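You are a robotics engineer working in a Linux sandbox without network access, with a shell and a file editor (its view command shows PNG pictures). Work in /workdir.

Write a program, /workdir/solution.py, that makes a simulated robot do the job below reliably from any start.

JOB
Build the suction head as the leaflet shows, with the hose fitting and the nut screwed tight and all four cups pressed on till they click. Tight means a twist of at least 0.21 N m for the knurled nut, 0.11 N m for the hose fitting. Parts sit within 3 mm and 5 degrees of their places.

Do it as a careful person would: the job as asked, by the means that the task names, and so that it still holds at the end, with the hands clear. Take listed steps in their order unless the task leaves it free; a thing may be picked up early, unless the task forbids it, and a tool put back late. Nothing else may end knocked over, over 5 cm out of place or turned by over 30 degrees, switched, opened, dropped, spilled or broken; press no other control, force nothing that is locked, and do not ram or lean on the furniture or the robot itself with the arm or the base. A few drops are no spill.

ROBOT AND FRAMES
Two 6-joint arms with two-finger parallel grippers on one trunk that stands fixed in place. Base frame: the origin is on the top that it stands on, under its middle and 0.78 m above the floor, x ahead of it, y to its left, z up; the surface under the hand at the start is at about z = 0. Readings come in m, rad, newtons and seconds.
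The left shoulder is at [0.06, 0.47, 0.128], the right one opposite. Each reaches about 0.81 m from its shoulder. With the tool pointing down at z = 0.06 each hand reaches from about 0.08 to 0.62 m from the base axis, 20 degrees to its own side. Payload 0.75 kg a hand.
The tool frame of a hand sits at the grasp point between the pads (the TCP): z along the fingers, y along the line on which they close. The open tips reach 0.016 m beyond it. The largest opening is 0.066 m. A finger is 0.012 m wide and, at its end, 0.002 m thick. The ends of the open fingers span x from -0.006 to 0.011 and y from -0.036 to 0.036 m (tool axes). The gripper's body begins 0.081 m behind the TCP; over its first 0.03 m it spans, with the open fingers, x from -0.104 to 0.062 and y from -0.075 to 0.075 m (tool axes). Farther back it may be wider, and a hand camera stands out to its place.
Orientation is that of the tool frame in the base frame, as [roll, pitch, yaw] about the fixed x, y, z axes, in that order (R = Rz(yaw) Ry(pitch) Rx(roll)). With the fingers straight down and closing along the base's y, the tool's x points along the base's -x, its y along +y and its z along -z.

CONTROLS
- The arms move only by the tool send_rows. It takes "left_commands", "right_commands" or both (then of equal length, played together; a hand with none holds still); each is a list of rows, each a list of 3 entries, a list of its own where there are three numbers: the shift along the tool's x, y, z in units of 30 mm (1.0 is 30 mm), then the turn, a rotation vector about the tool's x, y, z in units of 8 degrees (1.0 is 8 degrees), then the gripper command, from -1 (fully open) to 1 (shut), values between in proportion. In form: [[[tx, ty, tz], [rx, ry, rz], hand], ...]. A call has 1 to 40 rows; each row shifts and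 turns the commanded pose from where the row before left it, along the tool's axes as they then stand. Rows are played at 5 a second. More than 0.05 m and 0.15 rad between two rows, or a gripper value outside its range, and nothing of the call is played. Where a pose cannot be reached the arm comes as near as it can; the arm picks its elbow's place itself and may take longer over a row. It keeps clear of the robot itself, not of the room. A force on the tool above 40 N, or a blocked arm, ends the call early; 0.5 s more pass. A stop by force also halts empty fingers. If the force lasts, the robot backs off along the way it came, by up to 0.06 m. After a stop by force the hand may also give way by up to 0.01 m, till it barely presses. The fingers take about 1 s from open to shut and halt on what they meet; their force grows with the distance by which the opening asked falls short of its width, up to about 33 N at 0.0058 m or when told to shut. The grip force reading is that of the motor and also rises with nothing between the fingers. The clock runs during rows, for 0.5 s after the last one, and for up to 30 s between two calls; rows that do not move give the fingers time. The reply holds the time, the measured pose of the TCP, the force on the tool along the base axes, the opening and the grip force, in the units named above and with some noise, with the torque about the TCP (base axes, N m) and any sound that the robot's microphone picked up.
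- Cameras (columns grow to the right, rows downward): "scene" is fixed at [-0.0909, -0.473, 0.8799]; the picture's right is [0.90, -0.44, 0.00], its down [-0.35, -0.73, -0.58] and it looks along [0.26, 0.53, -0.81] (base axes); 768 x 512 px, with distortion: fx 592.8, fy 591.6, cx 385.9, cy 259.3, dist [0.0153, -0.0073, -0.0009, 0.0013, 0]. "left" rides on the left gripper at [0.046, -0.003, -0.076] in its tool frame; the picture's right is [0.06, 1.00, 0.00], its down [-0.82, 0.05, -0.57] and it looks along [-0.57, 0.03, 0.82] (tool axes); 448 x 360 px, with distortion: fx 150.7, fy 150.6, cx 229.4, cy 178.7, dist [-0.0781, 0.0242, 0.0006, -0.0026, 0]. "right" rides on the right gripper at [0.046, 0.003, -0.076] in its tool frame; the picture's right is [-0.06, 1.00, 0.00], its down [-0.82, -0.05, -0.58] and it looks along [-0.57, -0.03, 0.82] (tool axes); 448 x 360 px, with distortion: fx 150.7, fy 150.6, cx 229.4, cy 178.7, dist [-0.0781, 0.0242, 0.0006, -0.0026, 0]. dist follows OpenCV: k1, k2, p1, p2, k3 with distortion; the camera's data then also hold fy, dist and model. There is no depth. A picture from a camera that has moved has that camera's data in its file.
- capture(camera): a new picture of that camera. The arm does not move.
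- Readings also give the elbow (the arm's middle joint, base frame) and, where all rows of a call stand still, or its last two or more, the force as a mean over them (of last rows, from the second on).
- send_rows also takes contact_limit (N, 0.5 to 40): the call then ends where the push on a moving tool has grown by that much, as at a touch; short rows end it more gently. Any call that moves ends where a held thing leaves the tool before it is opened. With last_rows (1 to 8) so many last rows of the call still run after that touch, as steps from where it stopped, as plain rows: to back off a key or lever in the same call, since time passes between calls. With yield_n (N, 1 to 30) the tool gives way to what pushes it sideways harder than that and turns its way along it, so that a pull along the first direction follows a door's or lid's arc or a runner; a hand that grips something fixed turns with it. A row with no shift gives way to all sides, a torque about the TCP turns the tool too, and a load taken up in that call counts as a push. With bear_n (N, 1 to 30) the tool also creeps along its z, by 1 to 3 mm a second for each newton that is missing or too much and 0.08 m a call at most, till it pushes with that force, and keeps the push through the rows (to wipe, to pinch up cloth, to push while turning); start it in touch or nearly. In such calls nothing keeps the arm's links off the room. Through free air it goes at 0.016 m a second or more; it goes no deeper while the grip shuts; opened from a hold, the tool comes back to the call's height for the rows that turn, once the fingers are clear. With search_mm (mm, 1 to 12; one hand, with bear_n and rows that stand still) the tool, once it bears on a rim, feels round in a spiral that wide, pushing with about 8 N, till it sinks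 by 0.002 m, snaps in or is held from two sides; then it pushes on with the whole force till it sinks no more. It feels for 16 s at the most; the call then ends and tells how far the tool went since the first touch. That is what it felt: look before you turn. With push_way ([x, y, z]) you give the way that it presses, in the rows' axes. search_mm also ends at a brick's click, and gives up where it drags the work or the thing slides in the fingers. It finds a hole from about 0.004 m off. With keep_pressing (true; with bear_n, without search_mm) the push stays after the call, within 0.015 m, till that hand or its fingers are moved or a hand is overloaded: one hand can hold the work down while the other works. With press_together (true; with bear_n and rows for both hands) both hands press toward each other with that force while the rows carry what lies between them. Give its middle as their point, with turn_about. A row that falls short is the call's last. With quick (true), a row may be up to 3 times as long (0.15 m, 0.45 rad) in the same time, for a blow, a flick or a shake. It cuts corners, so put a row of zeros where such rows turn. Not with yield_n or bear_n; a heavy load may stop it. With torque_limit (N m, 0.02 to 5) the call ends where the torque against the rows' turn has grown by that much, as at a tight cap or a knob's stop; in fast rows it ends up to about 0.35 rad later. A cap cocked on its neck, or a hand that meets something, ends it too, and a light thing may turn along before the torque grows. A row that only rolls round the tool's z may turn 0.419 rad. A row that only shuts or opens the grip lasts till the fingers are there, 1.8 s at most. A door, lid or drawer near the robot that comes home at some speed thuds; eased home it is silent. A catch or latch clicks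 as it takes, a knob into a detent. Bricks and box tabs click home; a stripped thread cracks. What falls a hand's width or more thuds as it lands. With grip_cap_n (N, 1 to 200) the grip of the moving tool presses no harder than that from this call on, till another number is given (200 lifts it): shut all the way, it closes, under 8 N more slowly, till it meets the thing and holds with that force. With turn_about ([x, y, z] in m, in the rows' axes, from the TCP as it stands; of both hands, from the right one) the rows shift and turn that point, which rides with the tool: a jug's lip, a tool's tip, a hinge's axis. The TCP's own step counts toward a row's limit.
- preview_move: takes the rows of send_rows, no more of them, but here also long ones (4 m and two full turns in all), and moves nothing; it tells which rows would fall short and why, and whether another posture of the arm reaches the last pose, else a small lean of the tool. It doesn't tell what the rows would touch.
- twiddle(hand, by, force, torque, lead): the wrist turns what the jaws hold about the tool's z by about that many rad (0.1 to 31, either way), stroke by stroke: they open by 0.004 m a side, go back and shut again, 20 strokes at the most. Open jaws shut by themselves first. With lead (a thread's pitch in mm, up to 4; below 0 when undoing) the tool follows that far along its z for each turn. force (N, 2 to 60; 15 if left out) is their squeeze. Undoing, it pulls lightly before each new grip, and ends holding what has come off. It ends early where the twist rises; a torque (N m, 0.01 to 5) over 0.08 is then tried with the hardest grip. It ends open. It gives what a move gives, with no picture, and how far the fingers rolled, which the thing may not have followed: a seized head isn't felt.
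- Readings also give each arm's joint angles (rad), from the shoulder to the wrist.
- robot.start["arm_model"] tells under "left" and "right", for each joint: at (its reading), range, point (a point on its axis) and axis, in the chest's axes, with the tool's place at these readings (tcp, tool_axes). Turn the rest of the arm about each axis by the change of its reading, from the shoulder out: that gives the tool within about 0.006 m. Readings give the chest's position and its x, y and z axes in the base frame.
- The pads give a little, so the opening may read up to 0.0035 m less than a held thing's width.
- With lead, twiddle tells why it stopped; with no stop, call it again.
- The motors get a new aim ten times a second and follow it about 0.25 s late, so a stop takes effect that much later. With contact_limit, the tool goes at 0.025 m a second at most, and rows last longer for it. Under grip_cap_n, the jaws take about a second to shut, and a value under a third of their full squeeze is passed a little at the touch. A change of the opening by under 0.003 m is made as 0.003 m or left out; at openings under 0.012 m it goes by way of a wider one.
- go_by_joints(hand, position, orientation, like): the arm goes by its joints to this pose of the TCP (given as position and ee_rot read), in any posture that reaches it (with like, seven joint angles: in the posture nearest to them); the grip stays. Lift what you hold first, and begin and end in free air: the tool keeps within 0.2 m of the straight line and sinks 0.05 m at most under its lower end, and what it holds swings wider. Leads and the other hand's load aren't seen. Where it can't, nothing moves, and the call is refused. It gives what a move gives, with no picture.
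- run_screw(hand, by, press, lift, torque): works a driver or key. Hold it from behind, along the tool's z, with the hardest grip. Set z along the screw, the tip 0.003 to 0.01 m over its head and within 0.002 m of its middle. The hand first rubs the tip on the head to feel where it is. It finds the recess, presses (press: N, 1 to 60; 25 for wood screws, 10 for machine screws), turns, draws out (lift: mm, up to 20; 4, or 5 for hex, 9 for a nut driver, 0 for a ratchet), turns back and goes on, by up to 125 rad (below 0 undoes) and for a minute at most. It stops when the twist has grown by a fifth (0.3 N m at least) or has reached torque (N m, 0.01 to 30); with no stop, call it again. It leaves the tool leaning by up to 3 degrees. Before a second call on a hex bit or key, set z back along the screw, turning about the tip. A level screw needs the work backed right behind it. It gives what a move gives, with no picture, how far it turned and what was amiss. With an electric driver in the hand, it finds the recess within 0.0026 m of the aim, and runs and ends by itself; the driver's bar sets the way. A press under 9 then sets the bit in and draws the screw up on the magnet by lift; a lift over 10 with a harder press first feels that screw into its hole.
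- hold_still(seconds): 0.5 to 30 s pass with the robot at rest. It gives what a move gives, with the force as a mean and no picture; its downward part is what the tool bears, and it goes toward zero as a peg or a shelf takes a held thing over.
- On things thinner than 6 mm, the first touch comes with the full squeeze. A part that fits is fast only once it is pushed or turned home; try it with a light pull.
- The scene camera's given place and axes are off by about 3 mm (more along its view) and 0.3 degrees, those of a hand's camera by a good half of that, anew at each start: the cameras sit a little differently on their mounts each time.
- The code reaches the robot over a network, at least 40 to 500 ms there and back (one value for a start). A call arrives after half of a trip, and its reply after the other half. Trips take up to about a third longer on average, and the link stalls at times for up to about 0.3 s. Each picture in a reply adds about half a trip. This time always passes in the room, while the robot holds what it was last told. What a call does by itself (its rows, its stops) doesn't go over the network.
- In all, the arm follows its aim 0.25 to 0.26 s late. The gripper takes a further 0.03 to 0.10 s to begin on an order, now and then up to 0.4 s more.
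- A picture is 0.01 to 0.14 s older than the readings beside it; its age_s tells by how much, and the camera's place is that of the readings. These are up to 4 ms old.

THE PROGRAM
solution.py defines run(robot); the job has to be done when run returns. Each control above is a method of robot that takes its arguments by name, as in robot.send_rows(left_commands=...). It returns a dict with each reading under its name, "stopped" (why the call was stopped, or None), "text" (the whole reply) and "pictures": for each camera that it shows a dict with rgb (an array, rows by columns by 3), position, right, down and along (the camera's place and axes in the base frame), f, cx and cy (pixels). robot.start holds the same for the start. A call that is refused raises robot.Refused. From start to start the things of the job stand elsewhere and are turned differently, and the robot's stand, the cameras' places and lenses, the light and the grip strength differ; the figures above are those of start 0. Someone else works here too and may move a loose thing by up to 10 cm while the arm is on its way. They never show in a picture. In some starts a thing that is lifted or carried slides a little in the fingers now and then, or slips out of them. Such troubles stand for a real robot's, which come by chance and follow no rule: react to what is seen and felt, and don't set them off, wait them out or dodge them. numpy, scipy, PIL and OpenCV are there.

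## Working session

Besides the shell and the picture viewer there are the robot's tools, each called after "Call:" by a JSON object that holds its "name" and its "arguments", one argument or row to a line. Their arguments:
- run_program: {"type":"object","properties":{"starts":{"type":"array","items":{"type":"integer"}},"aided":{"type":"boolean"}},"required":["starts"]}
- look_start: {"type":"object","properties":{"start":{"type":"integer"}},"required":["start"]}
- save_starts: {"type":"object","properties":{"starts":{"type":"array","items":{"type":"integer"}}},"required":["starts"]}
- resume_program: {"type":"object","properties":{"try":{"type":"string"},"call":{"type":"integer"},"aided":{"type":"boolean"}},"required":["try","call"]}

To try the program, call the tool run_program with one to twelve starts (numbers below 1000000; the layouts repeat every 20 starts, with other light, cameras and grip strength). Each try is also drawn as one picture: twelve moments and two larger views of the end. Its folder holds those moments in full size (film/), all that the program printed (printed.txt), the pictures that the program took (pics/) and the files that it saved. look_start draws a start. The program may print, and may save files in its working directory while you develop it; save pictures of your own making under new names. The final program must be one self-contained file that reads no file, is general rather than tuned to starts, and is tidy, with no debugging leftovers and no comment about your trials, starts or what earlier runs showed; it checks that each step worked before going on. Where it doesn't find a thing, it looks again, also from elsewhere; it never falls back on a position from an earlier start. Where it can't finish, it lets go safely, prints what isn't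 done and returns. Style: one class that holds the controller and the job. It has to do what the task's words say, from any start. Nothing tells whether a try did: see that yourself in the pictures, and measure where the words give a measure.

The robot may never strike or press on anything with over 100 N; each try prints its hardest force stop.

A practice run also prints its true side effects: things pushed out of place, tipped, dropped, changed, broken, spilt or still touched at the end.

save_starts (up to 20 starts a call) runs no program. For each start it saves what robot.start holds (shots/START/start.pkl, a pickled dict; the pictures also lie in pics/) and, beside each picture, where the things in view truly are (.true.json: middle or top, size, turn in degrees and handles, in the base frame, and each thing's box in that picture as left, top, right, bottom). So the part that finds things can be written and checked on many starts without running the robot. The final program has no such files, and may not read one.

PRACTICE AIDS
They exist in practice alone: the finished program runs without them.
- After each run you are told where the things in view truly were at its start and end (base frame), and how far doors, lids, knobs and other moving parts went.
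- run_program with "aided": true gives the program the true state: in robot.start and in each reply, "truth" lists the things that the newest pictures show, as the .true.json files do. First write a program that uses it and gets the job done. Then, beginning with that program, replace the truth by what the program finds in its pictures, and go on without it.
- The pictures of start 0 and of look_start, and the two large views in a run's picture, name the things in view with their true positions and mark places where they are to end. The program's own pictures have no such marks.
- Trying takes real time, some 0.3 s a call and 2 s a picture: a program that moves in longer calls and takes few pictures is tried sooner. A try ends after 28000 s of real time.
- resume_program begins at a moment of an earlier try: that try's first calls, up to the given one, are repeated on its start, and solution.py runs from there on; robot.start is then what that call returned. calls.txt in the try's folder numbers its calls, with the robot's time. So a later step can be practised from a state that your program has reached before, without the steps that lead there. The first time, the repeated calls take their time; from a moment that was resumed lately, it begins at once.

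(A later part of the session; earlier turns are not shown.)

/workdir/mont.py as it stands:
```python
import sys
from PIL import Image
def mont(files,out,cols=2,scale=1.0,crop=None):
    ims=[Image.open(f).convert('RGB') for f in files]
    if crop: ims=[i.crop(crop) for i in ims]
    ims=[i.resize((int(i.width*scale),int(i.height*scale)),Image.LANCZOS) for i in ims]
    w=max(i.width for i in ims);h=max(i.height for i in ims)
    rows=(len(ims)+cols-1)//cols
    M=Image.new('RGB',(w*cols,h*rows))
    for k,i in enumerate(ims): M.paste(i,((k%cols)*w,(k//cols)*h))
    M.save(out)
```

Call:
{"name": "run_program", "arguments": {
  "starts": [0],
  "aided": true
}}

```text
start 0: the program crashed; ended at 6 s after 7 calls; force stops 0; side effects: none; picture: runs/003_start0/film.png
truly, at the start (base frame, m): manifold block middle [0.228, -0.022, 0.037], turned -90.0 degrees; fibre gasket middle [0.363, 0.148, 0.016], turned -90.0 degrees; clamp plate middle [0.364, -0.102, 0.018], turned -90.0 degrees; cup stem middle [0.155, 0.266, 0.012], turned -152.0 degrees; cup stem middle [0.29, 0.349, 0.034], turned -143.0 degrees; cup stem middle [0.164, -0.005, 0.034], turned -14.0 degrees; cup stem middle [0.294, -0.024, 0.034], turned -139.0 degrees; bellows cup middle [0.307, 0.083, 0.019], turned 64.0 degrees; bellows cup middle [0.171, -0.293, 0.019], turned 78.0 degrees; bellows cup middle [0.305, -0.191, 0.019], turned -17.0 degrees; bellows cup middle [0.207, -0.175, 0.019], turned 96.0 degrees; knurled nut middle [0.276, 0.286, 0.016], turned -76.0 degrees; hose fitting middle [0.297, -0.293, 0.017], turned -164.0 degrees; suction kit board middle [0.288, 0.023, 0.012], turned -90.0 degrees; letter a middle [0.59, -0.314, 0.072], turned -11.0 degrees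; suction head leaflet middle [0.525, 0.225, 0.133], turned -90.0 degrees
truly, at the end (base frame, m): manifold block middle [0.228, -0.022, 0.037], turned -90.0 degrees; fibre gasket middle [0.363, 0.148, 0.016], turned -90.0 degrees; clamp plate middle [0.364, -0.102, 0.018], turned -90.0 degrees; cup stem middle [0.155, 0.266, 0.012], turned -152.0 degrees; cup stem middle [0.29, 0.349, 0.034], turned -143.0 degrees; cup stem middle [0.164, -0.005, 0.034], turned -14.0 degrees; cup stem middle [0.294, -0.024, 0.034], turned -139.0 degrees; bellows cup middle [0.307, 0.083, 0.019], turned 64.0 degrees; bellows cup middle [0.171, -0.293, 0.019], turned 78.0 degrees; bellows cup middle [0.305, -0.191, 0.019], turned -17.0 degrees; bellows cup middle [0.207, -0.175, 0.019], turned 96.0 degrees; knurled nut middle [0.276, 0.286, 0.016], turned -76.0 degrees; hose fitting middle [0.297, -0.293, 0.017], turned -164.0 degrees; suction kit board middle [0.288, 0.023, 0.012], turned -90.0 degrees; suction head leaflet middle [0.525, 0.225, 0.133], turned -90.0 degrees; letter m middle [0.511, -0.038, 0.03], turned -98.0 degrees
0, 1.0]]
dict_keys(['stopped', 'text', 'clock', 'left_position', 'left_ee_rot', 'left_force', 'left_mean force', 'left_ft_torque', 'left_finger_gap', 'left_finger_force', 'left_joint angles', 'left_elbow', 'right_position', 'right_ee_rot', 'right_force', 'right_mean force', 'right_ft_torque', 'right_finger_gap', 'right_finger_force', 'right_joint angles', 'right_elbow', "right joints allow a turn about the tool's z of", 'chest position', 'chest axes', 'truth', 'pictures'])
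## zero 0.47 [] 1.6 [0.3816, -0.3044, 0.2284] [-3.136, -0.014, -3.14] [1.6, 1.4, 0.3] 0.066 None
## zero 0.54 [] 2.4 [0.3816, -0.3044, 0.2284] [-3.136, -0.014, -3.14] [1.1, 0.4, -0.2] 0.066 None
## mv 1.19 [] 4.3 [0.291, -0.3066, 0.1157] [3.14, -0.002, -3.14] [1.9, 2.3, 4.3] 0.066 None
clock: 4.3
left_position: [0.3344, 0.1098, 0.2271]
left_ee_rot: [3.127, -0.01, 3.136]
left_force: [-0.3, 0.5, 0.6]
left_ft_torque: [-0.06, -0.05, 0.0]
left_finger_gap: 0.066
left_finger_force: 0.0
left_joint angles: [0.92, 0.349, 0.0, 1.096, 0.002, 1.714, 0.913]
left_elbow: [0.156, 0.3439, 0.389]
right_position: [0.291, -0.3066, 0.1157]
right_ee_rot: [3.14, -0.002, -3.14]
right_force: [1.9, 2.3, 4.3]
right_ft_torque: [-0.15, 0.19, 0.06]
right_finger_gap: 0.066
right_finger_force: 0.0
right_joint angles: [0.614, -0.171, 0.0, 2.147, 0.003, 1.168, 0.611]
right_elbow: [0.0659, -0.466, 0.4341]
right joints allow a turn about the tool's z of: [2.443, -3.665]
chest position: [-0.0002, -0.0001, 0.1279]
chest axes: [[1.0, 0.0, 0.0], [0.0, 1.0, 0.0], [0.0, 0.0, 1.0]]
## zero 0.52 [] 5.2 [0.291, -0.3066, 0.1148] [3.14, -0.002, -3.14] [2.1, -0.2, 5.6] 0.066 None
## zero 0.86 [] 5.9 [0.2909, -0.3066, 0.1147] [-3.142, -0.002, -3.14] [0.0, 0.7, 4.9] 0.066 None
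Traceback (most recent call last):
  File "solution.py", line 15, in run
    t=time.time(); r=robot.capture(camera='right'); show('cap',r,t); print(r['text']); print(r.get('truth'))
                                                    ~~~~^^^^^^^^^^^
  File "solution.py", line 7, in show
    print('##', tag, round(time.time()-t0,2), list(r['pictures']), r['clock'], r['right_position'], r['right_ee_rot'], r['right_force'], r['right_finger_gap'], r['stopped'])
                                                                   ~^^^^^^^^^
KeyError: 'clock'
```

```bash
cd /workdir; head -c 1200 runs/003_start0/printed.txt; ls runs/003_start0; cat runs/003_start0/calls.txt
cat > solution.py <<'E'
import os, sys, time, numpy as np
def run(robot):
    def show(tag, r, t0):
        if 'clock' not in r: print('##',tag,round(time.time()-t0,2),list(r)); return
        print('##', tag, round(time.time()-t0,2), r['clock'], r['right_position'], r['right_ee_rot'], r['right_force'], r['right_finger_gap'], r['right_finger_force'],r['stopped'])
    z=[[0,0,0],[0,0,0],-1]
    t=time.time(); r=robot.send_rows(right_commands=[[[1,0,0],[0,0,0],-1]]*3+[[[0,0,1],[0,0,0],-1]]*4); show('mv',r,t)
    t=time.time(); r=robot.capture(camera='right'); show('cap',r,t); print(r['text'])
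    for ax in range(3):
      for sg in (1,-1):
        for i in range(6):
            d=[0,0,0]; d[ax]=sg/30
            t=time.time(); r=robot.send_rows(right_commands=[[d,[0,0,0],-1]]); show('1mm %d %d'%(ax,sg),r,t)
    t=time.time(); r=robot.hold_still(seconds=10); show('hold',r,t)
    for g in (0,0.5,1):
        t=time.time(); r=robot.send_rows(right_commands=[[[0,0,0],[0,0,0],g]]); show('grip',r,t)
        t=time.time(); r=robot.capture(camera='right'); show('cap',r,t)
    t=time.time(); r=robot.capture(camera='scene'); show('cap',r,t)
    r=robot.preview_move(right_commands=[[[0,0,0],[0,11,0],-1]]); print(r['text'])
E
```

```text
/workdir/runs/003_start0 3.13.15 (main, Aug  5 2026, 12:25:43) [GCC 15.3.0] True 2 solution.py
['Refused', 'start']
dict_keys(['stopped', 'text', 'clock', 'left_position', 'left_ee_rot', 'left_force', 'left_ft_torque', 'left_finger_gap', 'left_finger_force', 'left_joint angles', 'left_elbow', 'right_position', 'right_ee_rot', 'right_force', 'right_ft_torque', 'right_finger_gap', 'right_finger_force', 'right_joint angles', 'right_elbow', 'chest position', 'chest axes', 'truth', 'pictures', 'arm_model'])
## zero 0.47 [] 0.8 [0.3816, -0.3044, 0.2284] [-3.136, -0.014, -3.14] [0.9, 0.1, 0.0] 0.066 None
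clock: 0.8
left_position: [0.3344, 0.1098, 0.2271]
left_ee_rot: [3.127, -0.01, 3.136]
left_force: [-0.7, 0.4, -0.6]
left_mean force: [-0.29, 0.62, -0.47]
left_ft_torque: [-0.07, -0.08, -0.02]
left_finger_gap: 0.066
left_finger_force: 0.1
left_joint angles: [0.92, 0.349, 0.0, 1.096, 0.002, 1.714, 0.913]
left_elbow: [0.1561, 0.3442, 0.3902]
right_position: [0.3816, -0.3044, 0.2284]
right_ee_rot: [-3.136, -0.014, -3.14]
right_force: [0.9, 0.1, 0.0]
right_mean force: [0.53, 0.54, 0.69]
right_ft_torque: [-0.13, 0.02, -0.02]
right_finger_gap: 0.066
right_finger_force: 0.0
right_joint angles: [0calls.txt
film
film.png
pics
printed.txt
solution.py
1 0.8 s send_rows
2 1.6 s send_rows
3 2.4 s send_rows
4 4.3 s send_rows
5 5.2 s send_rows
6 5.9 s send_rows
7 6.0 s capture
```

Call:
{"name": "run_program", "arguments": {
  "starts": [0]
}}

```text
start 0: the program ran to its end; ended at 45 s after 47 calls; force stops 0; side effects: none; picture: runs/004_start0/film.png
truly, at the start (base frame, m): manifold block middle [0.228, -0.022, 0.037], turned -90.0 degrees; fibre gasket middle [0.363, 0.148, 0.016], turned -90.0 degrees; clamp plate middle [0.364, -0.102, 0.018], turned -90.0 degrees; cup stem middle [0.155, 0.266, 0.012], turned -152.0 degrees; cup stem middle [0.29, 0.349, 0.034], turned -143.0 degrees; cup stem middle [0.164, -0.005, 0.034], turned -14.0 degrees; cup stem middle [0.294, -0.024, 0.034], turned -139.0 degrees; bellows cup middle [0.307, 0.083, 0.019], turned 64.0 degrees; bellows cup middle [0.171, -0.293, 0.019], turned 78.0 degrees; bellows cup middle [0.305, -0.191, 0.019], turned -17.0 degrees; bellows cup middle [0.207, -0.175, 0.019], turned 96.0 degrees; knurled nut middle [0.276, 0.286, 0.016], turned -76.0 degrees; hose fitting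 middle [0.297, -0.293, 0.017], turned -164.0 degrees; suction kit board middle [0.288, 0.023, 0.012], turned -90.0 degrees; letter a middle [0.59, -0.314, 0.072], turned -11.0 degrees; suction head leaflet middle [0.525, 0.225, 0.133], turned -90.0 degrees
truly, at the end (base frame, m): manifold block middle [0.228, -0.022, 0.037], turned -90.0 degrees; fibre gasket middle [0.363, 0.148, 0.016], turned -90.0 degrees; clamp plate middle [0.364, -0.102, 0.018], turned -90.0 degrees; cup stem middle [0.155, 0.266, 0.012], turned -152.0 degrees; cup stem middle [0.29, 0.349, 0.034], turned -143.0 degrees; cup stem middle [0.164, -0.005, 0.034], turned -14.0 degrees; cup stem middle [0.294, -0.024, 0.034], turned -139.0 degrees; bellows cup middle [0.307, 0.083, 0.019], turned 64.0 degrees; bellows cup middle [0.171, -0.293, 0.019], turned 78.0 degrees; bellows cup middle [0.305, -0.191, 0.019], turned -17.0 degrees; bellows cup middle [0.207, -0.175, 0.019], turned 96.0 degrees; knurled nut middle [0.276, 0.286, 0.016], turned -76.0 degrees; hose fitting middle [0.297, -0.293, 0.017], turned -164.0 degrees; suction kit board middle [0.288, 0.023, 0.012], turned -90.0 degrees; suction head leaflet middle [0.525, 0.225, 0.133], turned -90.0 degrees; letter m middle [0.511, -0.038, 0.03], turned -98.0 degrees
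-0.3026, 0.1088] [-3.131, -0.014, -3.14] [-2.2, 0.3, -1.5] 0.066 0.0 None
## 1mm 1 -1 0.53 19.6 [0.2888, -0.303, 0.1089] [-3.131, -0.014, -3.138] [0.7, 1.3, -1.0] 0.066 0.0 None
## 1mm 1 -1 0.53 20.4 [0.2891, -0.3033, 0.1089] [-3.131, -0.014, -3.138] [-1.0, 1.1, 0.4] 0.066 0.2 None
## 1mm 1 -1 0.53 21.2 [0.2898, -0.3039, 0.1088] [-3.131, -0.014, -3.138] [3.3, 2.4, 0.1] 0.066 0.1 None
## 1mm 2 1 0.53 22.0 [0.2902, -0.3047, 0.1088] [-3.131, -0.014, -3.138] [2.6, 2.9, 2.0] 0.066 0.1 None
## 1mm 2 1 0.79 22.8 [0.2907, -0.3044, 0.1088] [-3.133, -0.011, -3.138] [2.7, 2.2, 2.6] 0.066 0.1 None
## 1mm 2 1 0.53 23.5 [0.2913, -0.304, 0.1087] [-3.135, -0.009, -3.138] [3.6, 3.1, 3.1] 0.066 0.1 None
## 1mm 2 1 0.56 24.3 [0.2914, -0.3044, 0.1079] [-3.137, -0.007, -3.138] [2.9, 3.2, 3.9] 0.066 0.0 None
## 1mm 2 1 0.54 25.1 [0.2912, -0.3047, 0.1069] [-3.137, -0.007, -3.138] [3.1, 2.4, 4.0] 0.066 0.1 None
## 1mm 2 1 0.53 25.9 [0.2916, -0.3044, 0.1068] [-3.138, -0.005, -3.138] [1.2, 1.4, 3.7] 0.066 0.1 None
## 1mm 2 -1 0.51 26.7 [0.2914, -0.3046, 0.1064] [-3.136, -0.005, -3.138] [1.9, 1.4, 2.6] 0.066 0.1 None
## 1mm 2 -1 0.48 27.5 [0.2913, -0.3047, 0.1064] [-3.136, -0.005, -3.138] [2.1, 1.9, 1.1] 0.066 0.1 None
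## 1mm 2 -1 0.78 28.3 [0.2911, -0.3049, 0.1062] [-3.136, -0.007, -3.138] [3.3, 1.7, -1.6] 0.066 0.0 None
## 1mm 2 -1 0.53 29.1 [0.2903, -0.3053, 0.1063] [-3.134, -0.01, -3.138] [0.4, 0.1, -1.9] 0.066 0.1 None
## 1mm 2 -1 0.51 29.9 [0.2892, -0.3064, 0.1065] [-3.13, -0.016, -3.138] [-0.3, -0.1, -5.7] 0.066 0.1 None
## 1mm 2 -1 0.52 30.7 [0.2887, -0.3068, 0.1067] [-3.128, -0.019, -3.138] [-0.1, -0.6, -5.4] 0.066 0.0 None
## hold 5.82 41.2 [0.2896, -0.3061, 0.1083] [-3.129, -0.014, -3.138] [-0.7, -0.7, -2.7] 0.066 0.1 None
## grip 1.05 42.4 [0.2897, -0.3061, 0.1084] [-3.129, -0.014, -3.138] [0.0, -0.4, -2.1] 0.033 0.0 None
## cap 0.4 ['stopped', 'text', 'taken', 'pictures']
## grip 0.68 43.5 [0.2897, -0.306, 0.1086] [-3.131, -0.014, -3.138] [-0.5, -1.0, -2.7] 0.016 0.0 None
## cap 0.37 ['stopped', 'text', 'taken', 'pictures']
## grip 0.67 44.7 [0.2898, -0.306, 0.1087] [-3.131, -0.014, -3.138] [-0.5, -0.7, -2.3] 0.0 25.1 None
## cap 0.37 ['stopped', 'text', 'taken', 'pictures']
## cap 0.76 ['stopped', 'text', 'taken', 'pictures']
right hand would fall short: row 1 (row 1: joint 5 at its end (1 is at the shoulder); short by 0.002 m and 0.175 rad; no clear posture reaches the last pose from here; it does with the tool turned by [0.0, -0.192, -0.192] rad about the base axes)
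```

```bash
cd /workdir; cut -c1-130 runs/004_start0/printed.txt | head -26; ls runs/004_start0/pics runs/004_start0/film; python3 -c "
from mont import *
import glob
mont(sorted(glob.glob('runs/004_start0/pics/*right.png'))[1:],'v/a.png',2,1.7)
"
```

```text
## mv 1.25 2.0 [0.2924, -0.3044, 0.1162] [-3.141, -0.002, -3.14] [1.5, 0.2, 4.3] 0.066 0.1 None
## cap 0.49 ['stopped', 'text', 'taken', 'pictures']
taken
## 1mm 0 1 0.51 2.9 [0.2916, -0.3047, 0.1143] [-3.14, -0.003, -3.14] [2.9, 1.8, 4.6] 0.066 0.1 None
## 1mm 0 1 0.52 3.7 [0.2901, -0.3046, 0.1131] [-3.14, -0.007, -3.14] [3.7, 2.7, 3.3] 0.066 0.0 None
## 1mm 0 1 0.52 4.5 [0.2889, -0.3056, 0.1117] [-3.137, -0.011, -3.14] [6.5, 3.2, 3.5] 0.066 0.1 None
## 1mm 0 1 0.59 5.3 [0.288, -0.3054, 0.1109] [-3.135, -0.01, -3.14] [6.1, 2.2, 3.6] 0.066 0.1 None
## 1mm 0 1 0.83 6.1 [0.2879, -0.3055, 0.1108] [-3.135, -0.01, -3.14] [5.0, 3.3, 1.9] 0.066 0.0 None
## 1mm 0 1 0.55 6.9 [0.2867, -0.3057, 0.1097] [-3.131, -0.014, -3.14] [8.5, 4.3, 1.4] 0.066 0.1 None
## 1mm 0 -1 0.53 7.7 [0.2866, -0.3057, 0.1097] [-3.131, -0.014, -3.14] [3.3, 1.9, 1.1] 0.066 0.0 None
## 1mm 0 -1 0.55 8.4 [0.2866, -0.3058, 0.1097] [-3.131, -0.014, -3.14] [3.6, 1.1, 1.0] 0.066 0.0 None
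## 1mm 0 -1 0.54 9.2 [0.2866, -0.3058, 0.1097] [-3.131, -0.014, -3.14] [-2.4, -1.6, -1.5] 0.066 0.1 None
## 1mm 0 -1 0.5 10.0 [0.2867, -0.3057, 0.1097] [-3.133, -0.012, -3.14] [-2.5, -1.1, 0.3] 0.066 0.1 None
## 1mm 0 -1 0.47 10.8 [0.2872, -0.3062, 0.1098] [-3.133, -0.012, -3.138] [-4.1, -2.7, 0.9] 0.066 0.0 None
## 1mm 0 -1 0.75 11.6 [0.2873, -0.3062, 0.1094] [-3.131, -0.014, -3.138] [-5.9, -4.9, -0.5] 0.066 0.0 None
## 1mm 1 1 0.48 12.4 [0.2876, -0.3063, 0.1093] [-3.131, -0.014, -3.138] [-5.6, -3.1, -1.7] 0.066 0.1 None
## 1mm 1 1 0.52 13.2 [0.2876, -0.3063, 0.1088] [-3.131, -0.015, -3.138] [-7.1, -5.7, -0.8] 0.066 0.0 None
## 1mm 1 1 0.47 14.0 [0.288, -0.3056, 0.1089] [-3.131, -0.014, -3.14] [-6.3, -5.8, -2.3] 0.066 0.0 None
## 1mm 1 1 0.5 14.8 [0.288, -0.3049, 0.1088] [-3.131, -0.014, -3.14] [-6.5, -5.1, -2.7] 0.066 0.1 None
## 1mm 1 1 0.49 15.6 [0.2877, -0.3043, 0.1085] [-3.129, -0.015, -3.14] [-6.6, -4.4, -1.0] 0.066 0.0 None
## 1mm 1 1 0.5 16.4 [0.2883, -0.3029, 0.1085] [-3.129, -0.016, 3.142] [-6.5, -6.3, -1.1] 0.066 0.0 None
## 1mm 1 -1 0.8 17.2 [0.2885, -0.3028, 0.1086] [-3.131, -0.014, 3.142] [-3.6, -3.5, -1.3] 0.066 0.0 None
## 1mm 1 -1 0.51 18.0 [0.2886, -0.3027, 0.1087] [-3.131, -0.014, 3.142] [-2.8, -1.9, -0.7] 0.066 0.1 None
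## 1mm 1 -1 0.54 18.8 [0.2887, -0.3026, 0.1088] [-3.131, -0.014, -3.14] [-2.2, 0.3, -1.5] 0.066 0.0 None
## 1mm 1 -1 0.53 19.6 [0.2888, -0.303, 0.1089] [-3.131, -0.014, -3.138] [0.7, 1.3, -1.0] 0.066 0.0 None
## 1mm 1 -1 0.53 20.4 [0.2891, -0.3033, 0.1089] [-3.131, -0.014, -3.138] [-1.0, 1.1, 0.4] 0.066 0.2 None
runs/004_start0/film:
00_0s.png
01_5s.png
02_5s.png
03_11s.png
04_16s.png
05_22s.png
06_22s.png
07_28s.png
08_41s.png
09_45s.png
10_45s.png
11_45s.png

runs/004_start0/pics:
000_left.json
000_left.png
000_right.json
000_right.png
000_scene.json
000_scene.png
002_right.json
002_right.png
047_right.json
047_right.png
049_right.json
049_right.png
051_right.json
051_right.png
052_scene.json
052_scene.png
```

View /workdir/v/a.png

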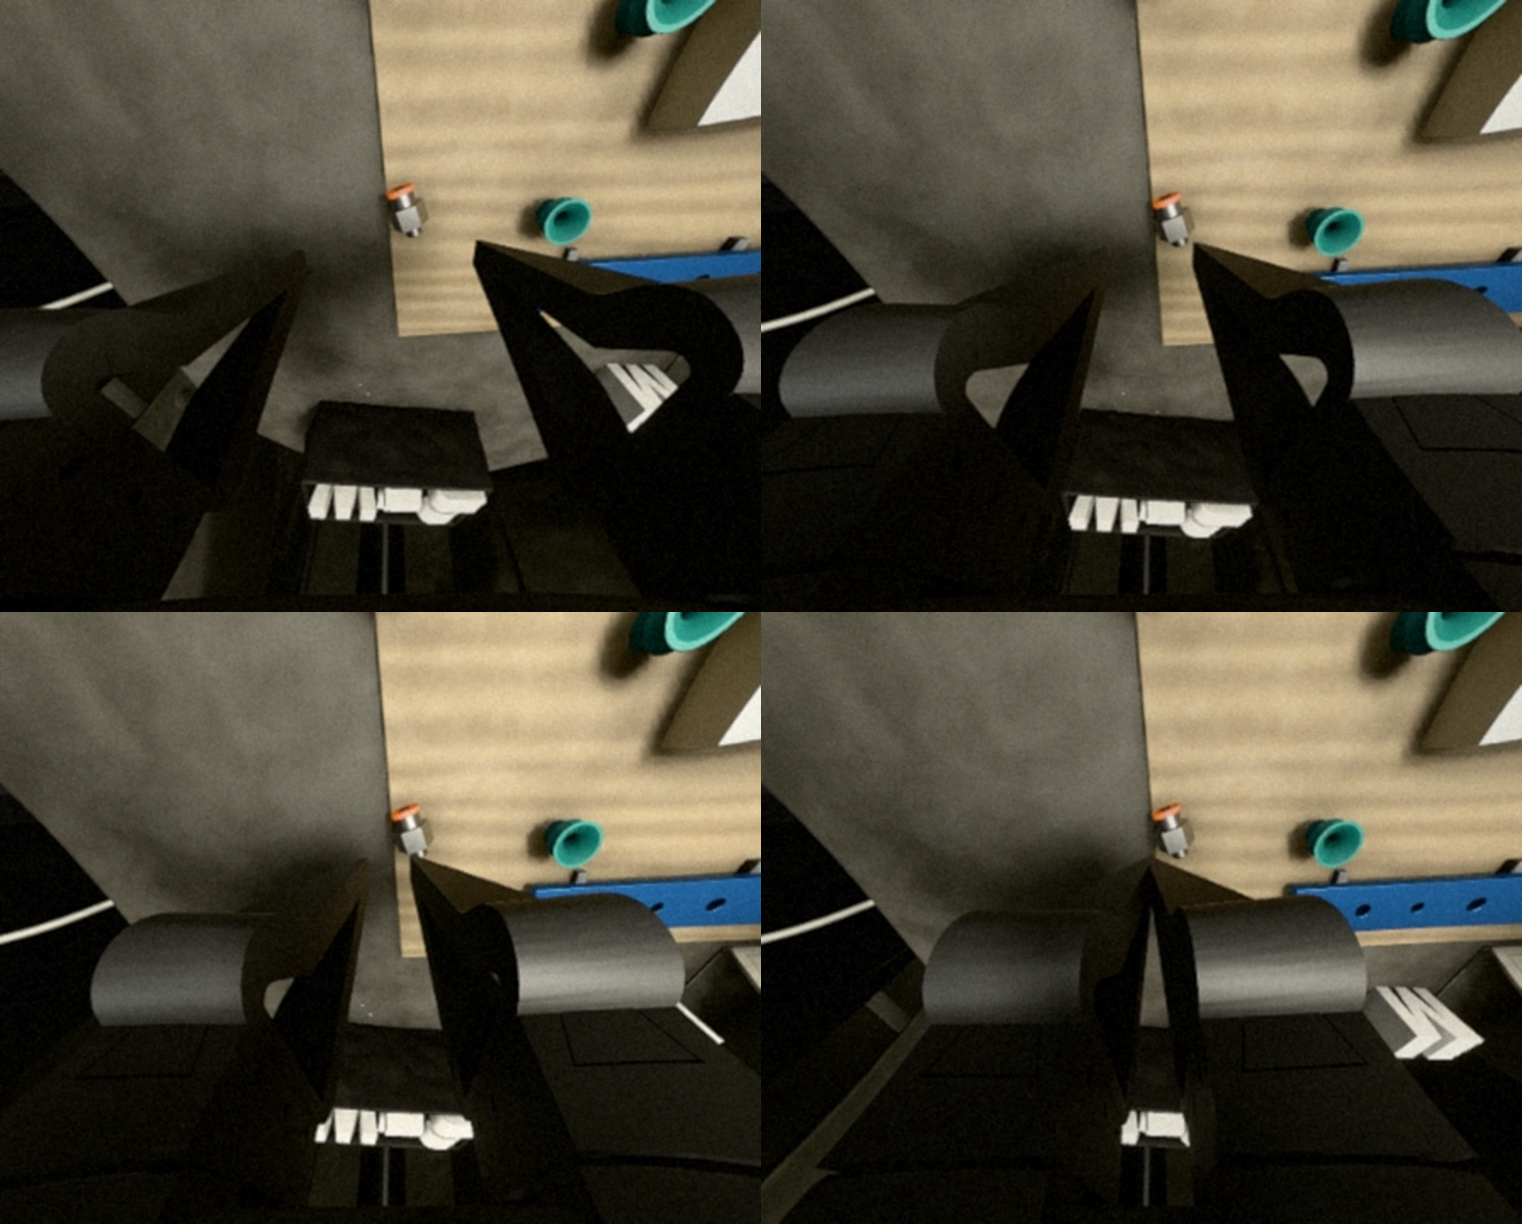

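```bash
cd /workdir; cat > dev.py <<'E'
import numpy as np, cv2, pickle, json
from scipy.spatial.transform import Rotation as Rot
def load(s): return pickle.load(open(f'/workdir/shots/{s}/start.pkl','rb'))
def truth(s):
    T=[]
    for c in ('scene','left','right'):
        for t in json.load(open(f'/workdir/shots/{s}/pics/000_{c}.true.json'))['things']:
            if not any(u['name']==t['name'] and u['centre']==t['centre'] for u in T): T.append(t)
    return T
def proj(p,P):
    R=np.array([p['right'],p['down'],p['along']]); c=(np.asarray(P)-p['position'])@R.T
    x=c[...,0]/c[...,2]; y=c[...,1]/c[...,2]; k1,k2,p1,p2,k3=p['dist']; r2=x*x+y*y
    g=1+r2*(k1+r2*(k2+r2*k3))
    return np.stack([p['f']*(x*g+2*p1*x*y+p2*(r2+2*x*x))+p['cx'],p['fy']*(y*g+p1*(r2+2*y*y)+2*p2*x*y)+p['cy']],-1)
def rect(p,o,ex,ey,ur,vr,res):
    u=np.arange(ur[0],ur[1],res); v=np.arange(vr[0],vr[1],res)
    P=np.asarray(o)+u[None,:,None]*np.asarray(ex)+v[:,None,None]*np.asarray(ey)
    m=proj(p,P).astype(np.float32)
    return cv2.remap(p['rgb'],m[...,0],m[...,1],cv2.INTER_CUBIC)
def save(f,im): cv2.imwrite(f,np.ascontiguousarray(im[...,::-1]) if im.ndim==3 else im)
def grid(ims,cols):
    h=max(i.shape[0] for i in ims); w=max(i.shape[1] for i in ims); rows=-(-len(ims)//cols)
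    M=np.zeros((h*rows,w*cols,3),np.uint8)
    for k,i in enumerate(ims):
        if i.ndim==2: i=np.repeat(i[...,None],3,2)
        M[k//cols*h:k//cols*h+i.shape[0],k%cols*w:k%cols*w+i.shape[1]]=i
    return M
def big(im,s): return cv2.resize(im,None,fx=s,fy=s,interpolation=cv2.INTER_CUBIC)
E
cat > solution.py <<'E'
import sys,pickle,numpy as np
from scipy.spatial.transform import Rotation as Rot
DOWN=np.diag([-1.,1,-1])
class A:
    def __init__(s,robot,h):
        s.r=robot;s.h=h;s.p=np.array(robot.start[h+'_position']);s.R=Rot.from_euler('xyz',robot.start[h+'_ee_rot']).as_matrix();s.g=-1;s.log=[]
    def go(s,p,R,wait=2):
        rv=Rot.from_matrix(s.R.T@R).as_rotvec(); n=int(max(np.linalg.norm(p-s.p)/0.03,np.linalg.norm(rv)/0.13))+1
        rows=[];d=(p-s.p)/n
        for i in range(n):
            rows.append([list(s.R.T@d/0.03),list(np.degrees(rv/n)/8),s.g]); s.R=s.R@Rot.from_rotvec(rv/n).as_matrix()
        s.p=np.array(p); rows+=[[[0,0,0],[0,0,0],s.g]]*wait
        r=s.r.send_rows(**{s.h+'_commands':rows})
        if r['stopped']: print(r['stopped'])
        c=s.r.capture(camera=s.h)
        s.log.append((s.h,s.p.copy(),s.R.copy(),{k:v for k,v in r.items() if k!='text'},c['pictures'][s.h]))
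        return r
def run(robot):
    rng=np.random.default_rng(0); log=[]
    for h,sg in (('left',1),('right',-1)):
        a=A(robot,h); o=A(robot,'right')
        if h=='left': a0=a
        for i in range(45):
            p=np.array([rng.uniform(.2,.33),sg*rng.uniform(-0.08,.25)-0.02,rng.uniform(.1,.19)])
            yaw=rng.uniform(-1.5,0.6)*sg
            R=Rot.from_euler('z',yaw).as_matrix()@DOWN@Rot.from_rotvec([rng.normal()*.12,rng.uniform(-.15,.45)*(i%2),0]).as_matrix()
            a.go(p,R)
        a.go(np.array([.3,sg*.4,.25]),DOWN)
        log+=a.log
    pickle.dump((robot.start,log,robot.capture(camera='scene')['pictures']['scene']),open('log.pkl','wb'))
E
python3 - <<'E'
from dev import *
ims=[]
for s in (2,6,12,11):
    p=load(s)['pictures']['scene']
    for n,z in (('manifold block',0.038),('fibre gasket',0.017),('clamp plate',0.022)):
        t=[t for t in truth(s) if t['name']==n][0]; a=np.radians(t['yaw'])
        im=rect(p,[*t['centre'][:2],z],[np.cos(a),np.sin(a),0],[np.sin(a),-np.cos(a),0],(-.135,.135),(-.04,.04),0.0005).copy()
        for x in range(-120,121,20): cv2.line(im,(270+2*x,0),(270+2*x,8 if x else 20),(255,255,0))
        ims.append(im)
save('v/a.png',grid(ims,3))
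E
```

```text
(no output)
```

View /workdir/v/a.png

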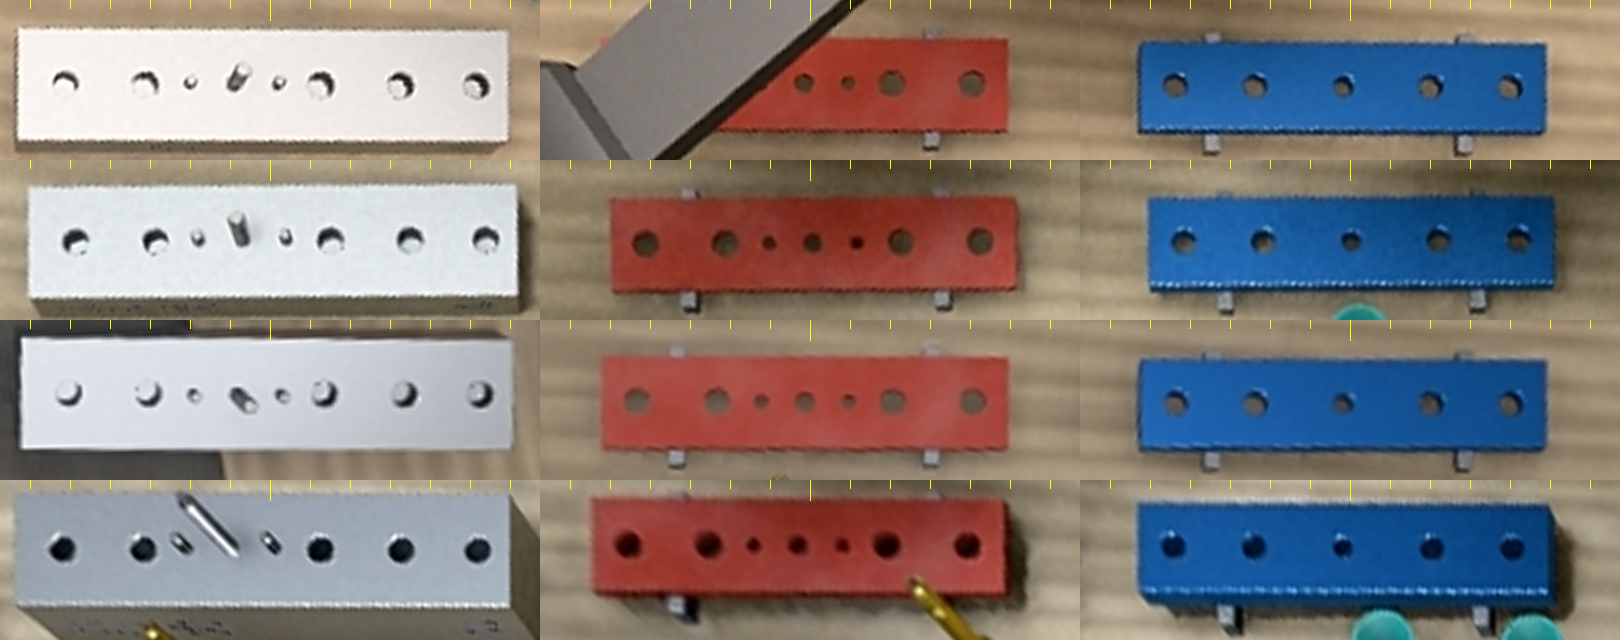

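Call:
{"name": "run_program", "arguments": {
  "starts": [0]
}}

```text
start 0: the program ran to its end; ended at 235 s after 185 calls; force stops 0; side effects: none; picture: runs/005_start0/film.png
truly, at the start (base frame, m): manifold block middle [0.228, -0.022, 0.037], turned -90.0 degrees; fibre gasket middle [0.363, 0.148, 0.016], turned -90.0 degrees; clamp plate middle [0.364, -0.102, 0.018], turned -90.0 degrees; cup stem middle [0.155, 0.266, 0.012], turned -152.0 degrees; cup stem middle [0.29, 0.349, 0.034], turned -143.0 degrees; cup stem middle [0.164, -0.005, 0.034], turned -14.0 degrees; cup stem middle [0.294, -0.024, 0.034], turned -139.0 degrees; bellows cup middle [0.307, 0.083, 0.019], turned 64.0 degrees; bellows cup middle [0.171, -0.293, 0.019], turned 78.0 degrees; bellows cup middle [0.305, -0.191, 0.019], turned -17.0 degrees; bellows cup middle [0.207, -0.175, 0.019], turned 96.0 degrees; knurled nut middle [0.276, 0.286, 0.016], turned -76.0 degrees; hose fitting middle [0.297, -0.293, 0.017], turned -164.0 degrees; suction kit board middle [0.288, 0.023, 0.012], turned -90.0 degrees; letter a middle [0.59, -0.314, 0.072], turned -11.0 degrees; suction head leaflet middle [0.525, 0.225, 0.133], turned -90.0 degrees
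truly, at the end (base frame, m): manifold block middle [0.228, -0.022, 0.037], turned -90.0 degrees; fibre gasket middle [0.363, 0.148, 0.016], turned -90.0 degrees; clamp plate middle [0.364, -0.102, 0.018], turned -90.0 degrees; cup stem middle [0.155, 0.266, 0.012], turned -152.0 degrees; cup stem middle [0.29, 0.349, 0.034], turned -143.0 degrees; cup stem middle [0.164, -0.005, 0.034], turned -14.0 degrees; cup stem middle [0.294, -0.024, 0.034], turned -139.0 degrees; bellows cup middle [0.307, 0.083, 0.019], turned 64.0 degrees; bellows cup middle [0.171, -0.293, 0.019], turned 78.0 degrees; bellows cup middle [0.305, -0.191, 0.019], turned -17.0 degrees; bellows cup middle [0.207, -0.175, 0.019], turned 96.0 degrees; knurled nut middle [0.276, 0.286, 0.016], turned -76.0 degrees; hose fitting middle [0.297, -0.293, 0.017], turned -164.0 degrees; letter w middle [0.609, -0.384, 0.072], turned -101.0 degrees; letter a middle [0.59, -0.314, 0.072], turned -11.0 degrees; letter r middle [0.591, -0.254, 0.072], turned -101.0 degrees
```

```bash
cd /workdir; python3 - <<'E'
from dev import *
st,log,sc=pickle.load(open('runs/005_start0/log.pkl','rb'))
save('v/a.png',grid([l[4]['rgb'] for l in log[0:16]],4))
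save('v/b.png',grid([l[4]['rgb'] for l in log[46:62]],4))
E
```

```text
(no output)
```

View /workdir/v/a.png

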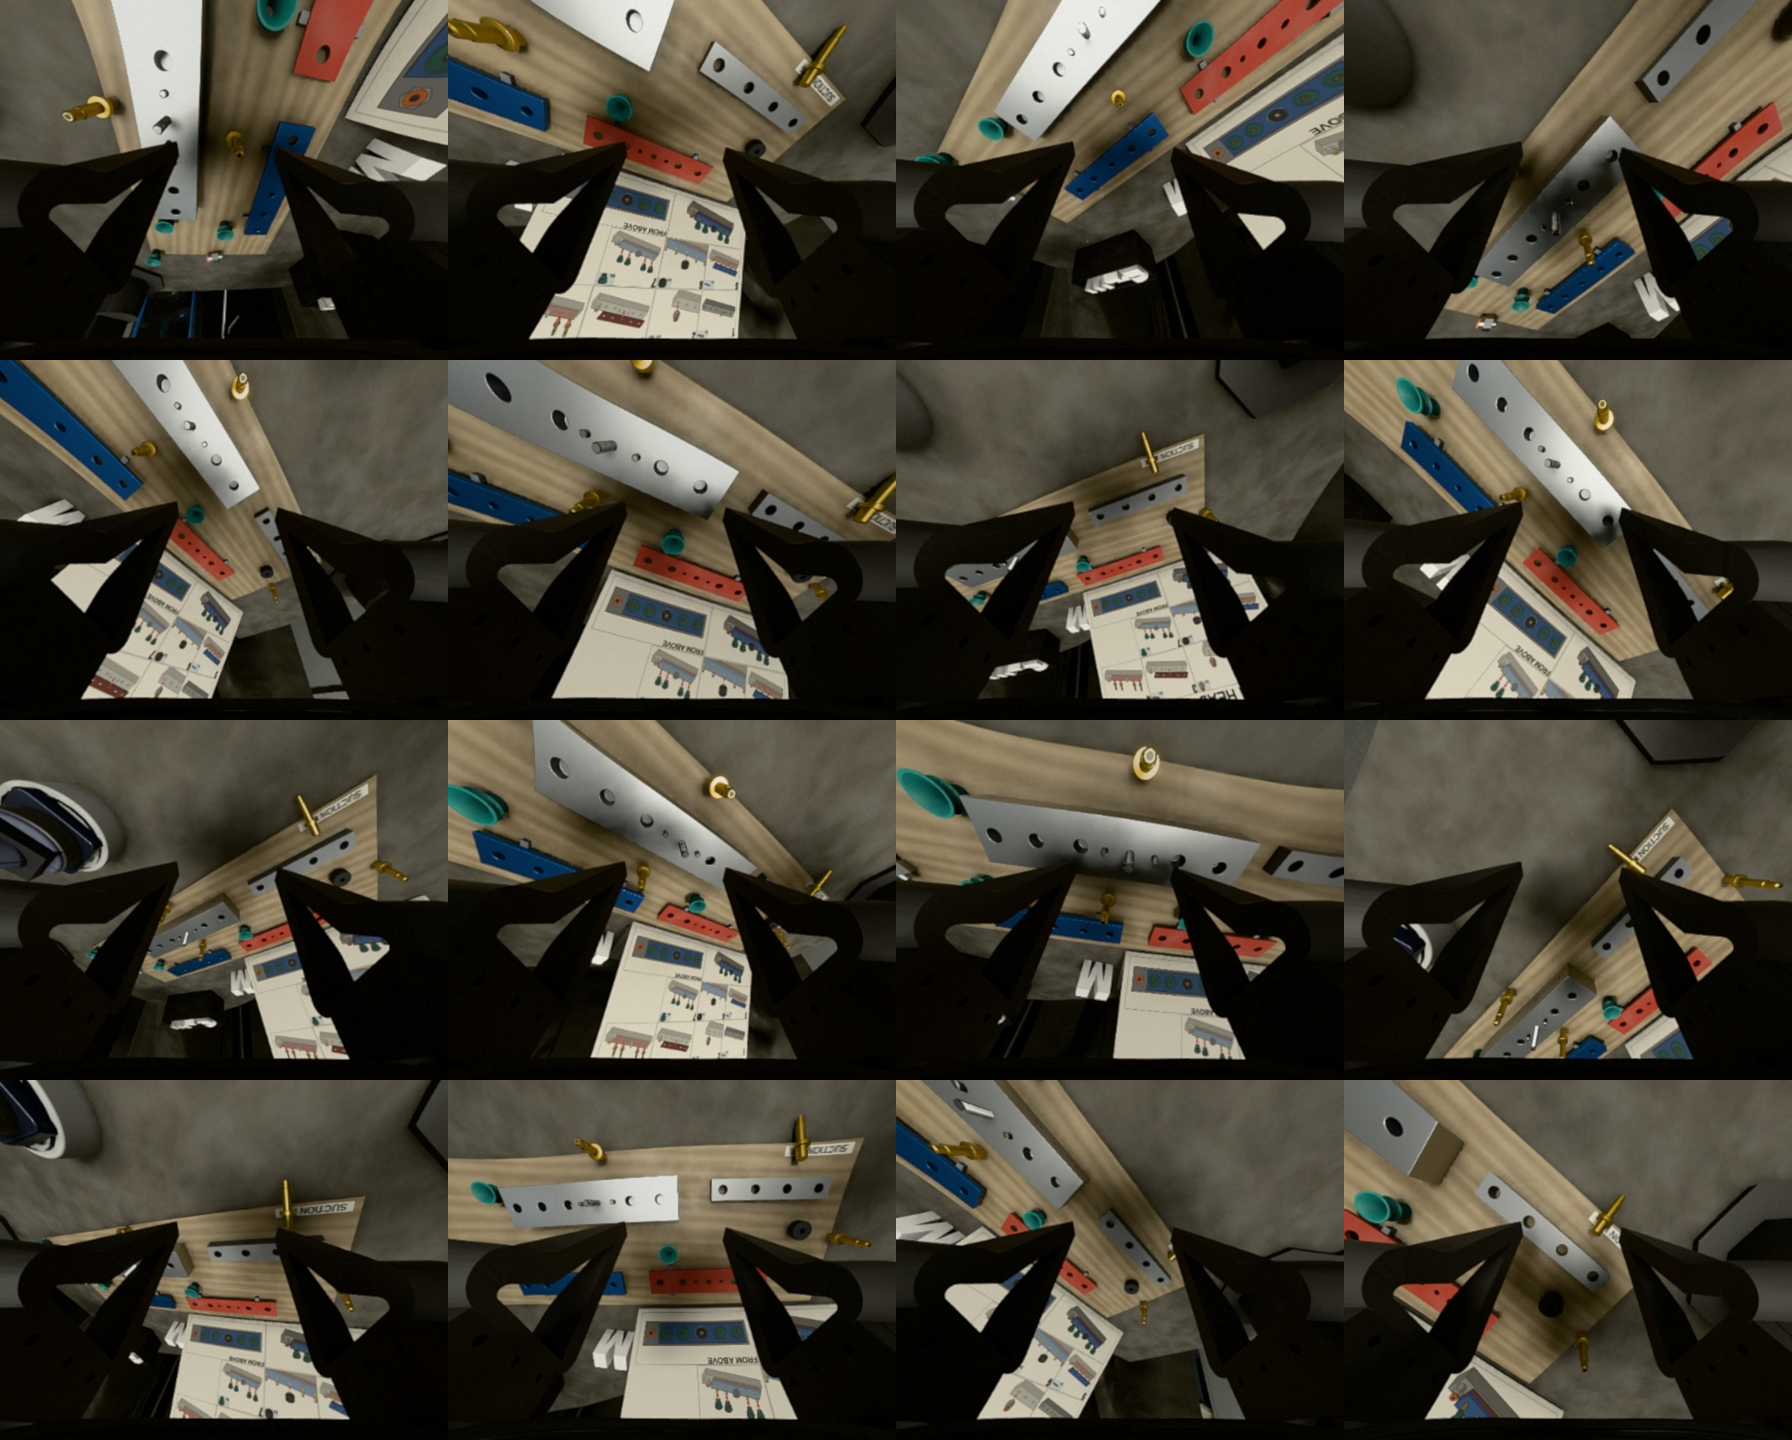

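```bash
cd /workdir; python3 - <<'E'
from dev import *
st,log,sc=pickle.load(open('runs/005_start0/log.pkl','rb'))
I=lambda k:log[k][4]['rgb']
save('v/a.png',grid([big(I(0)[40:160,50:210],4.5),big(I(5)[10:130,90:250],4.5),big(I(1)[10:130,288:448],4.5),big(I(10)[40:160,0:160],4.5),big(I(11)[90:210,250:410],4.5),big(I(15)[80:200,120:280],4.5)],2))
E
```

```text
(no output)
```

View /workdir/v/a.png

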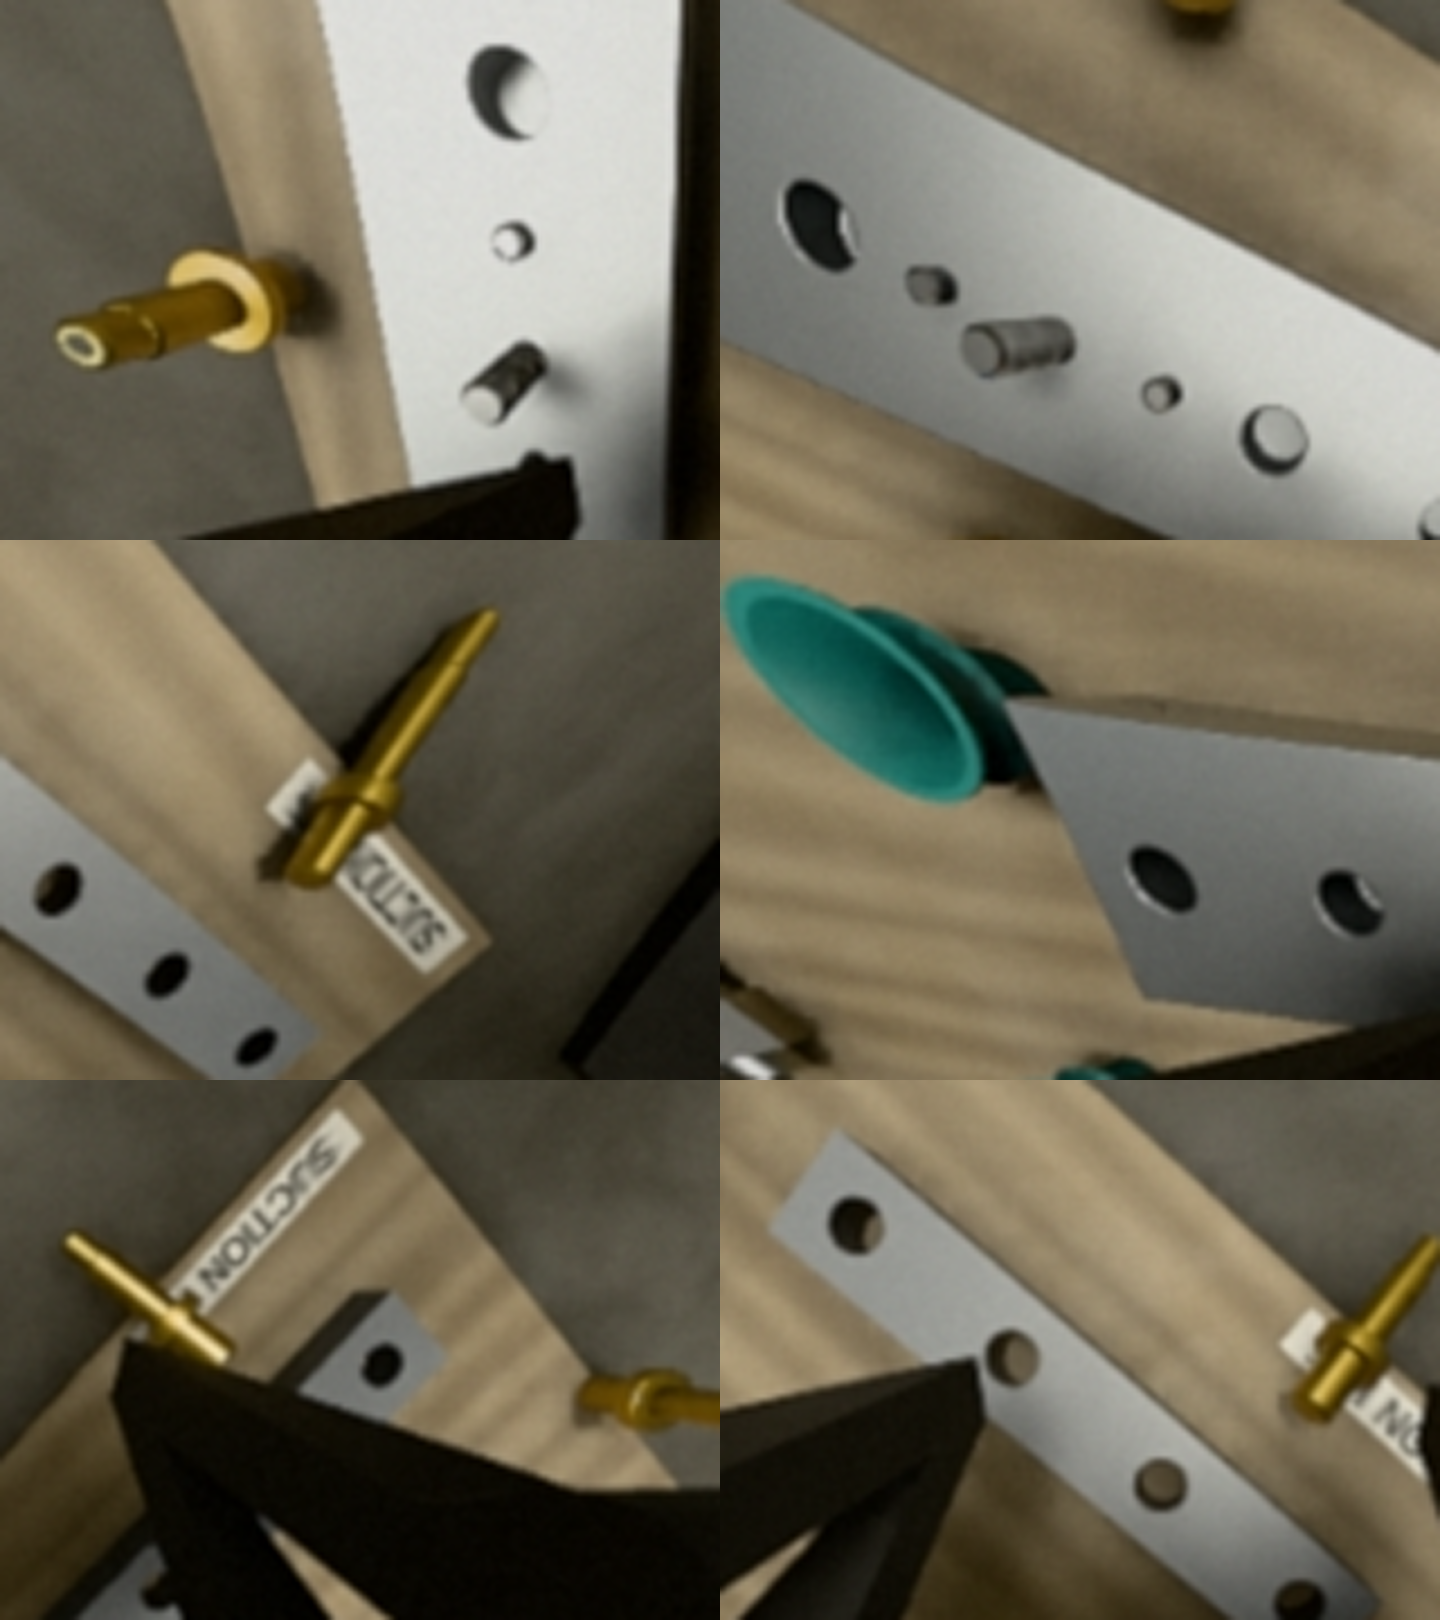

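```bash
cd /workdir; python3 - <<'E'
from dev import *
ims=[]
for s in (12,7):
    p=load(s)['pictures']['scene']
    t=[t for t in truth(s) if t['name']=='fibre gasket'][0]
    c=np.array(t['centre'])-[0.075,0.125,0]
    im=rect(p,[c[0],c[1],0.020],[0,-1,0],[-1,0,0],(-.35,.35),(-.15,.15),0.0005).copy()
    for x in range(-340,341,20): cv2.line(im,(700+2*x,0),(700+2*x,8 if x%100 else 20),(255,255,0))
    for x in range(-140,141,20): cv2.line(im,(0,300+2*x),(8 if x%100 else 20,300+2*x),(255,255,0))
    ims.append(im)
save('v/a.png',grid(ims,1))
E
```

```text
(no output)
```

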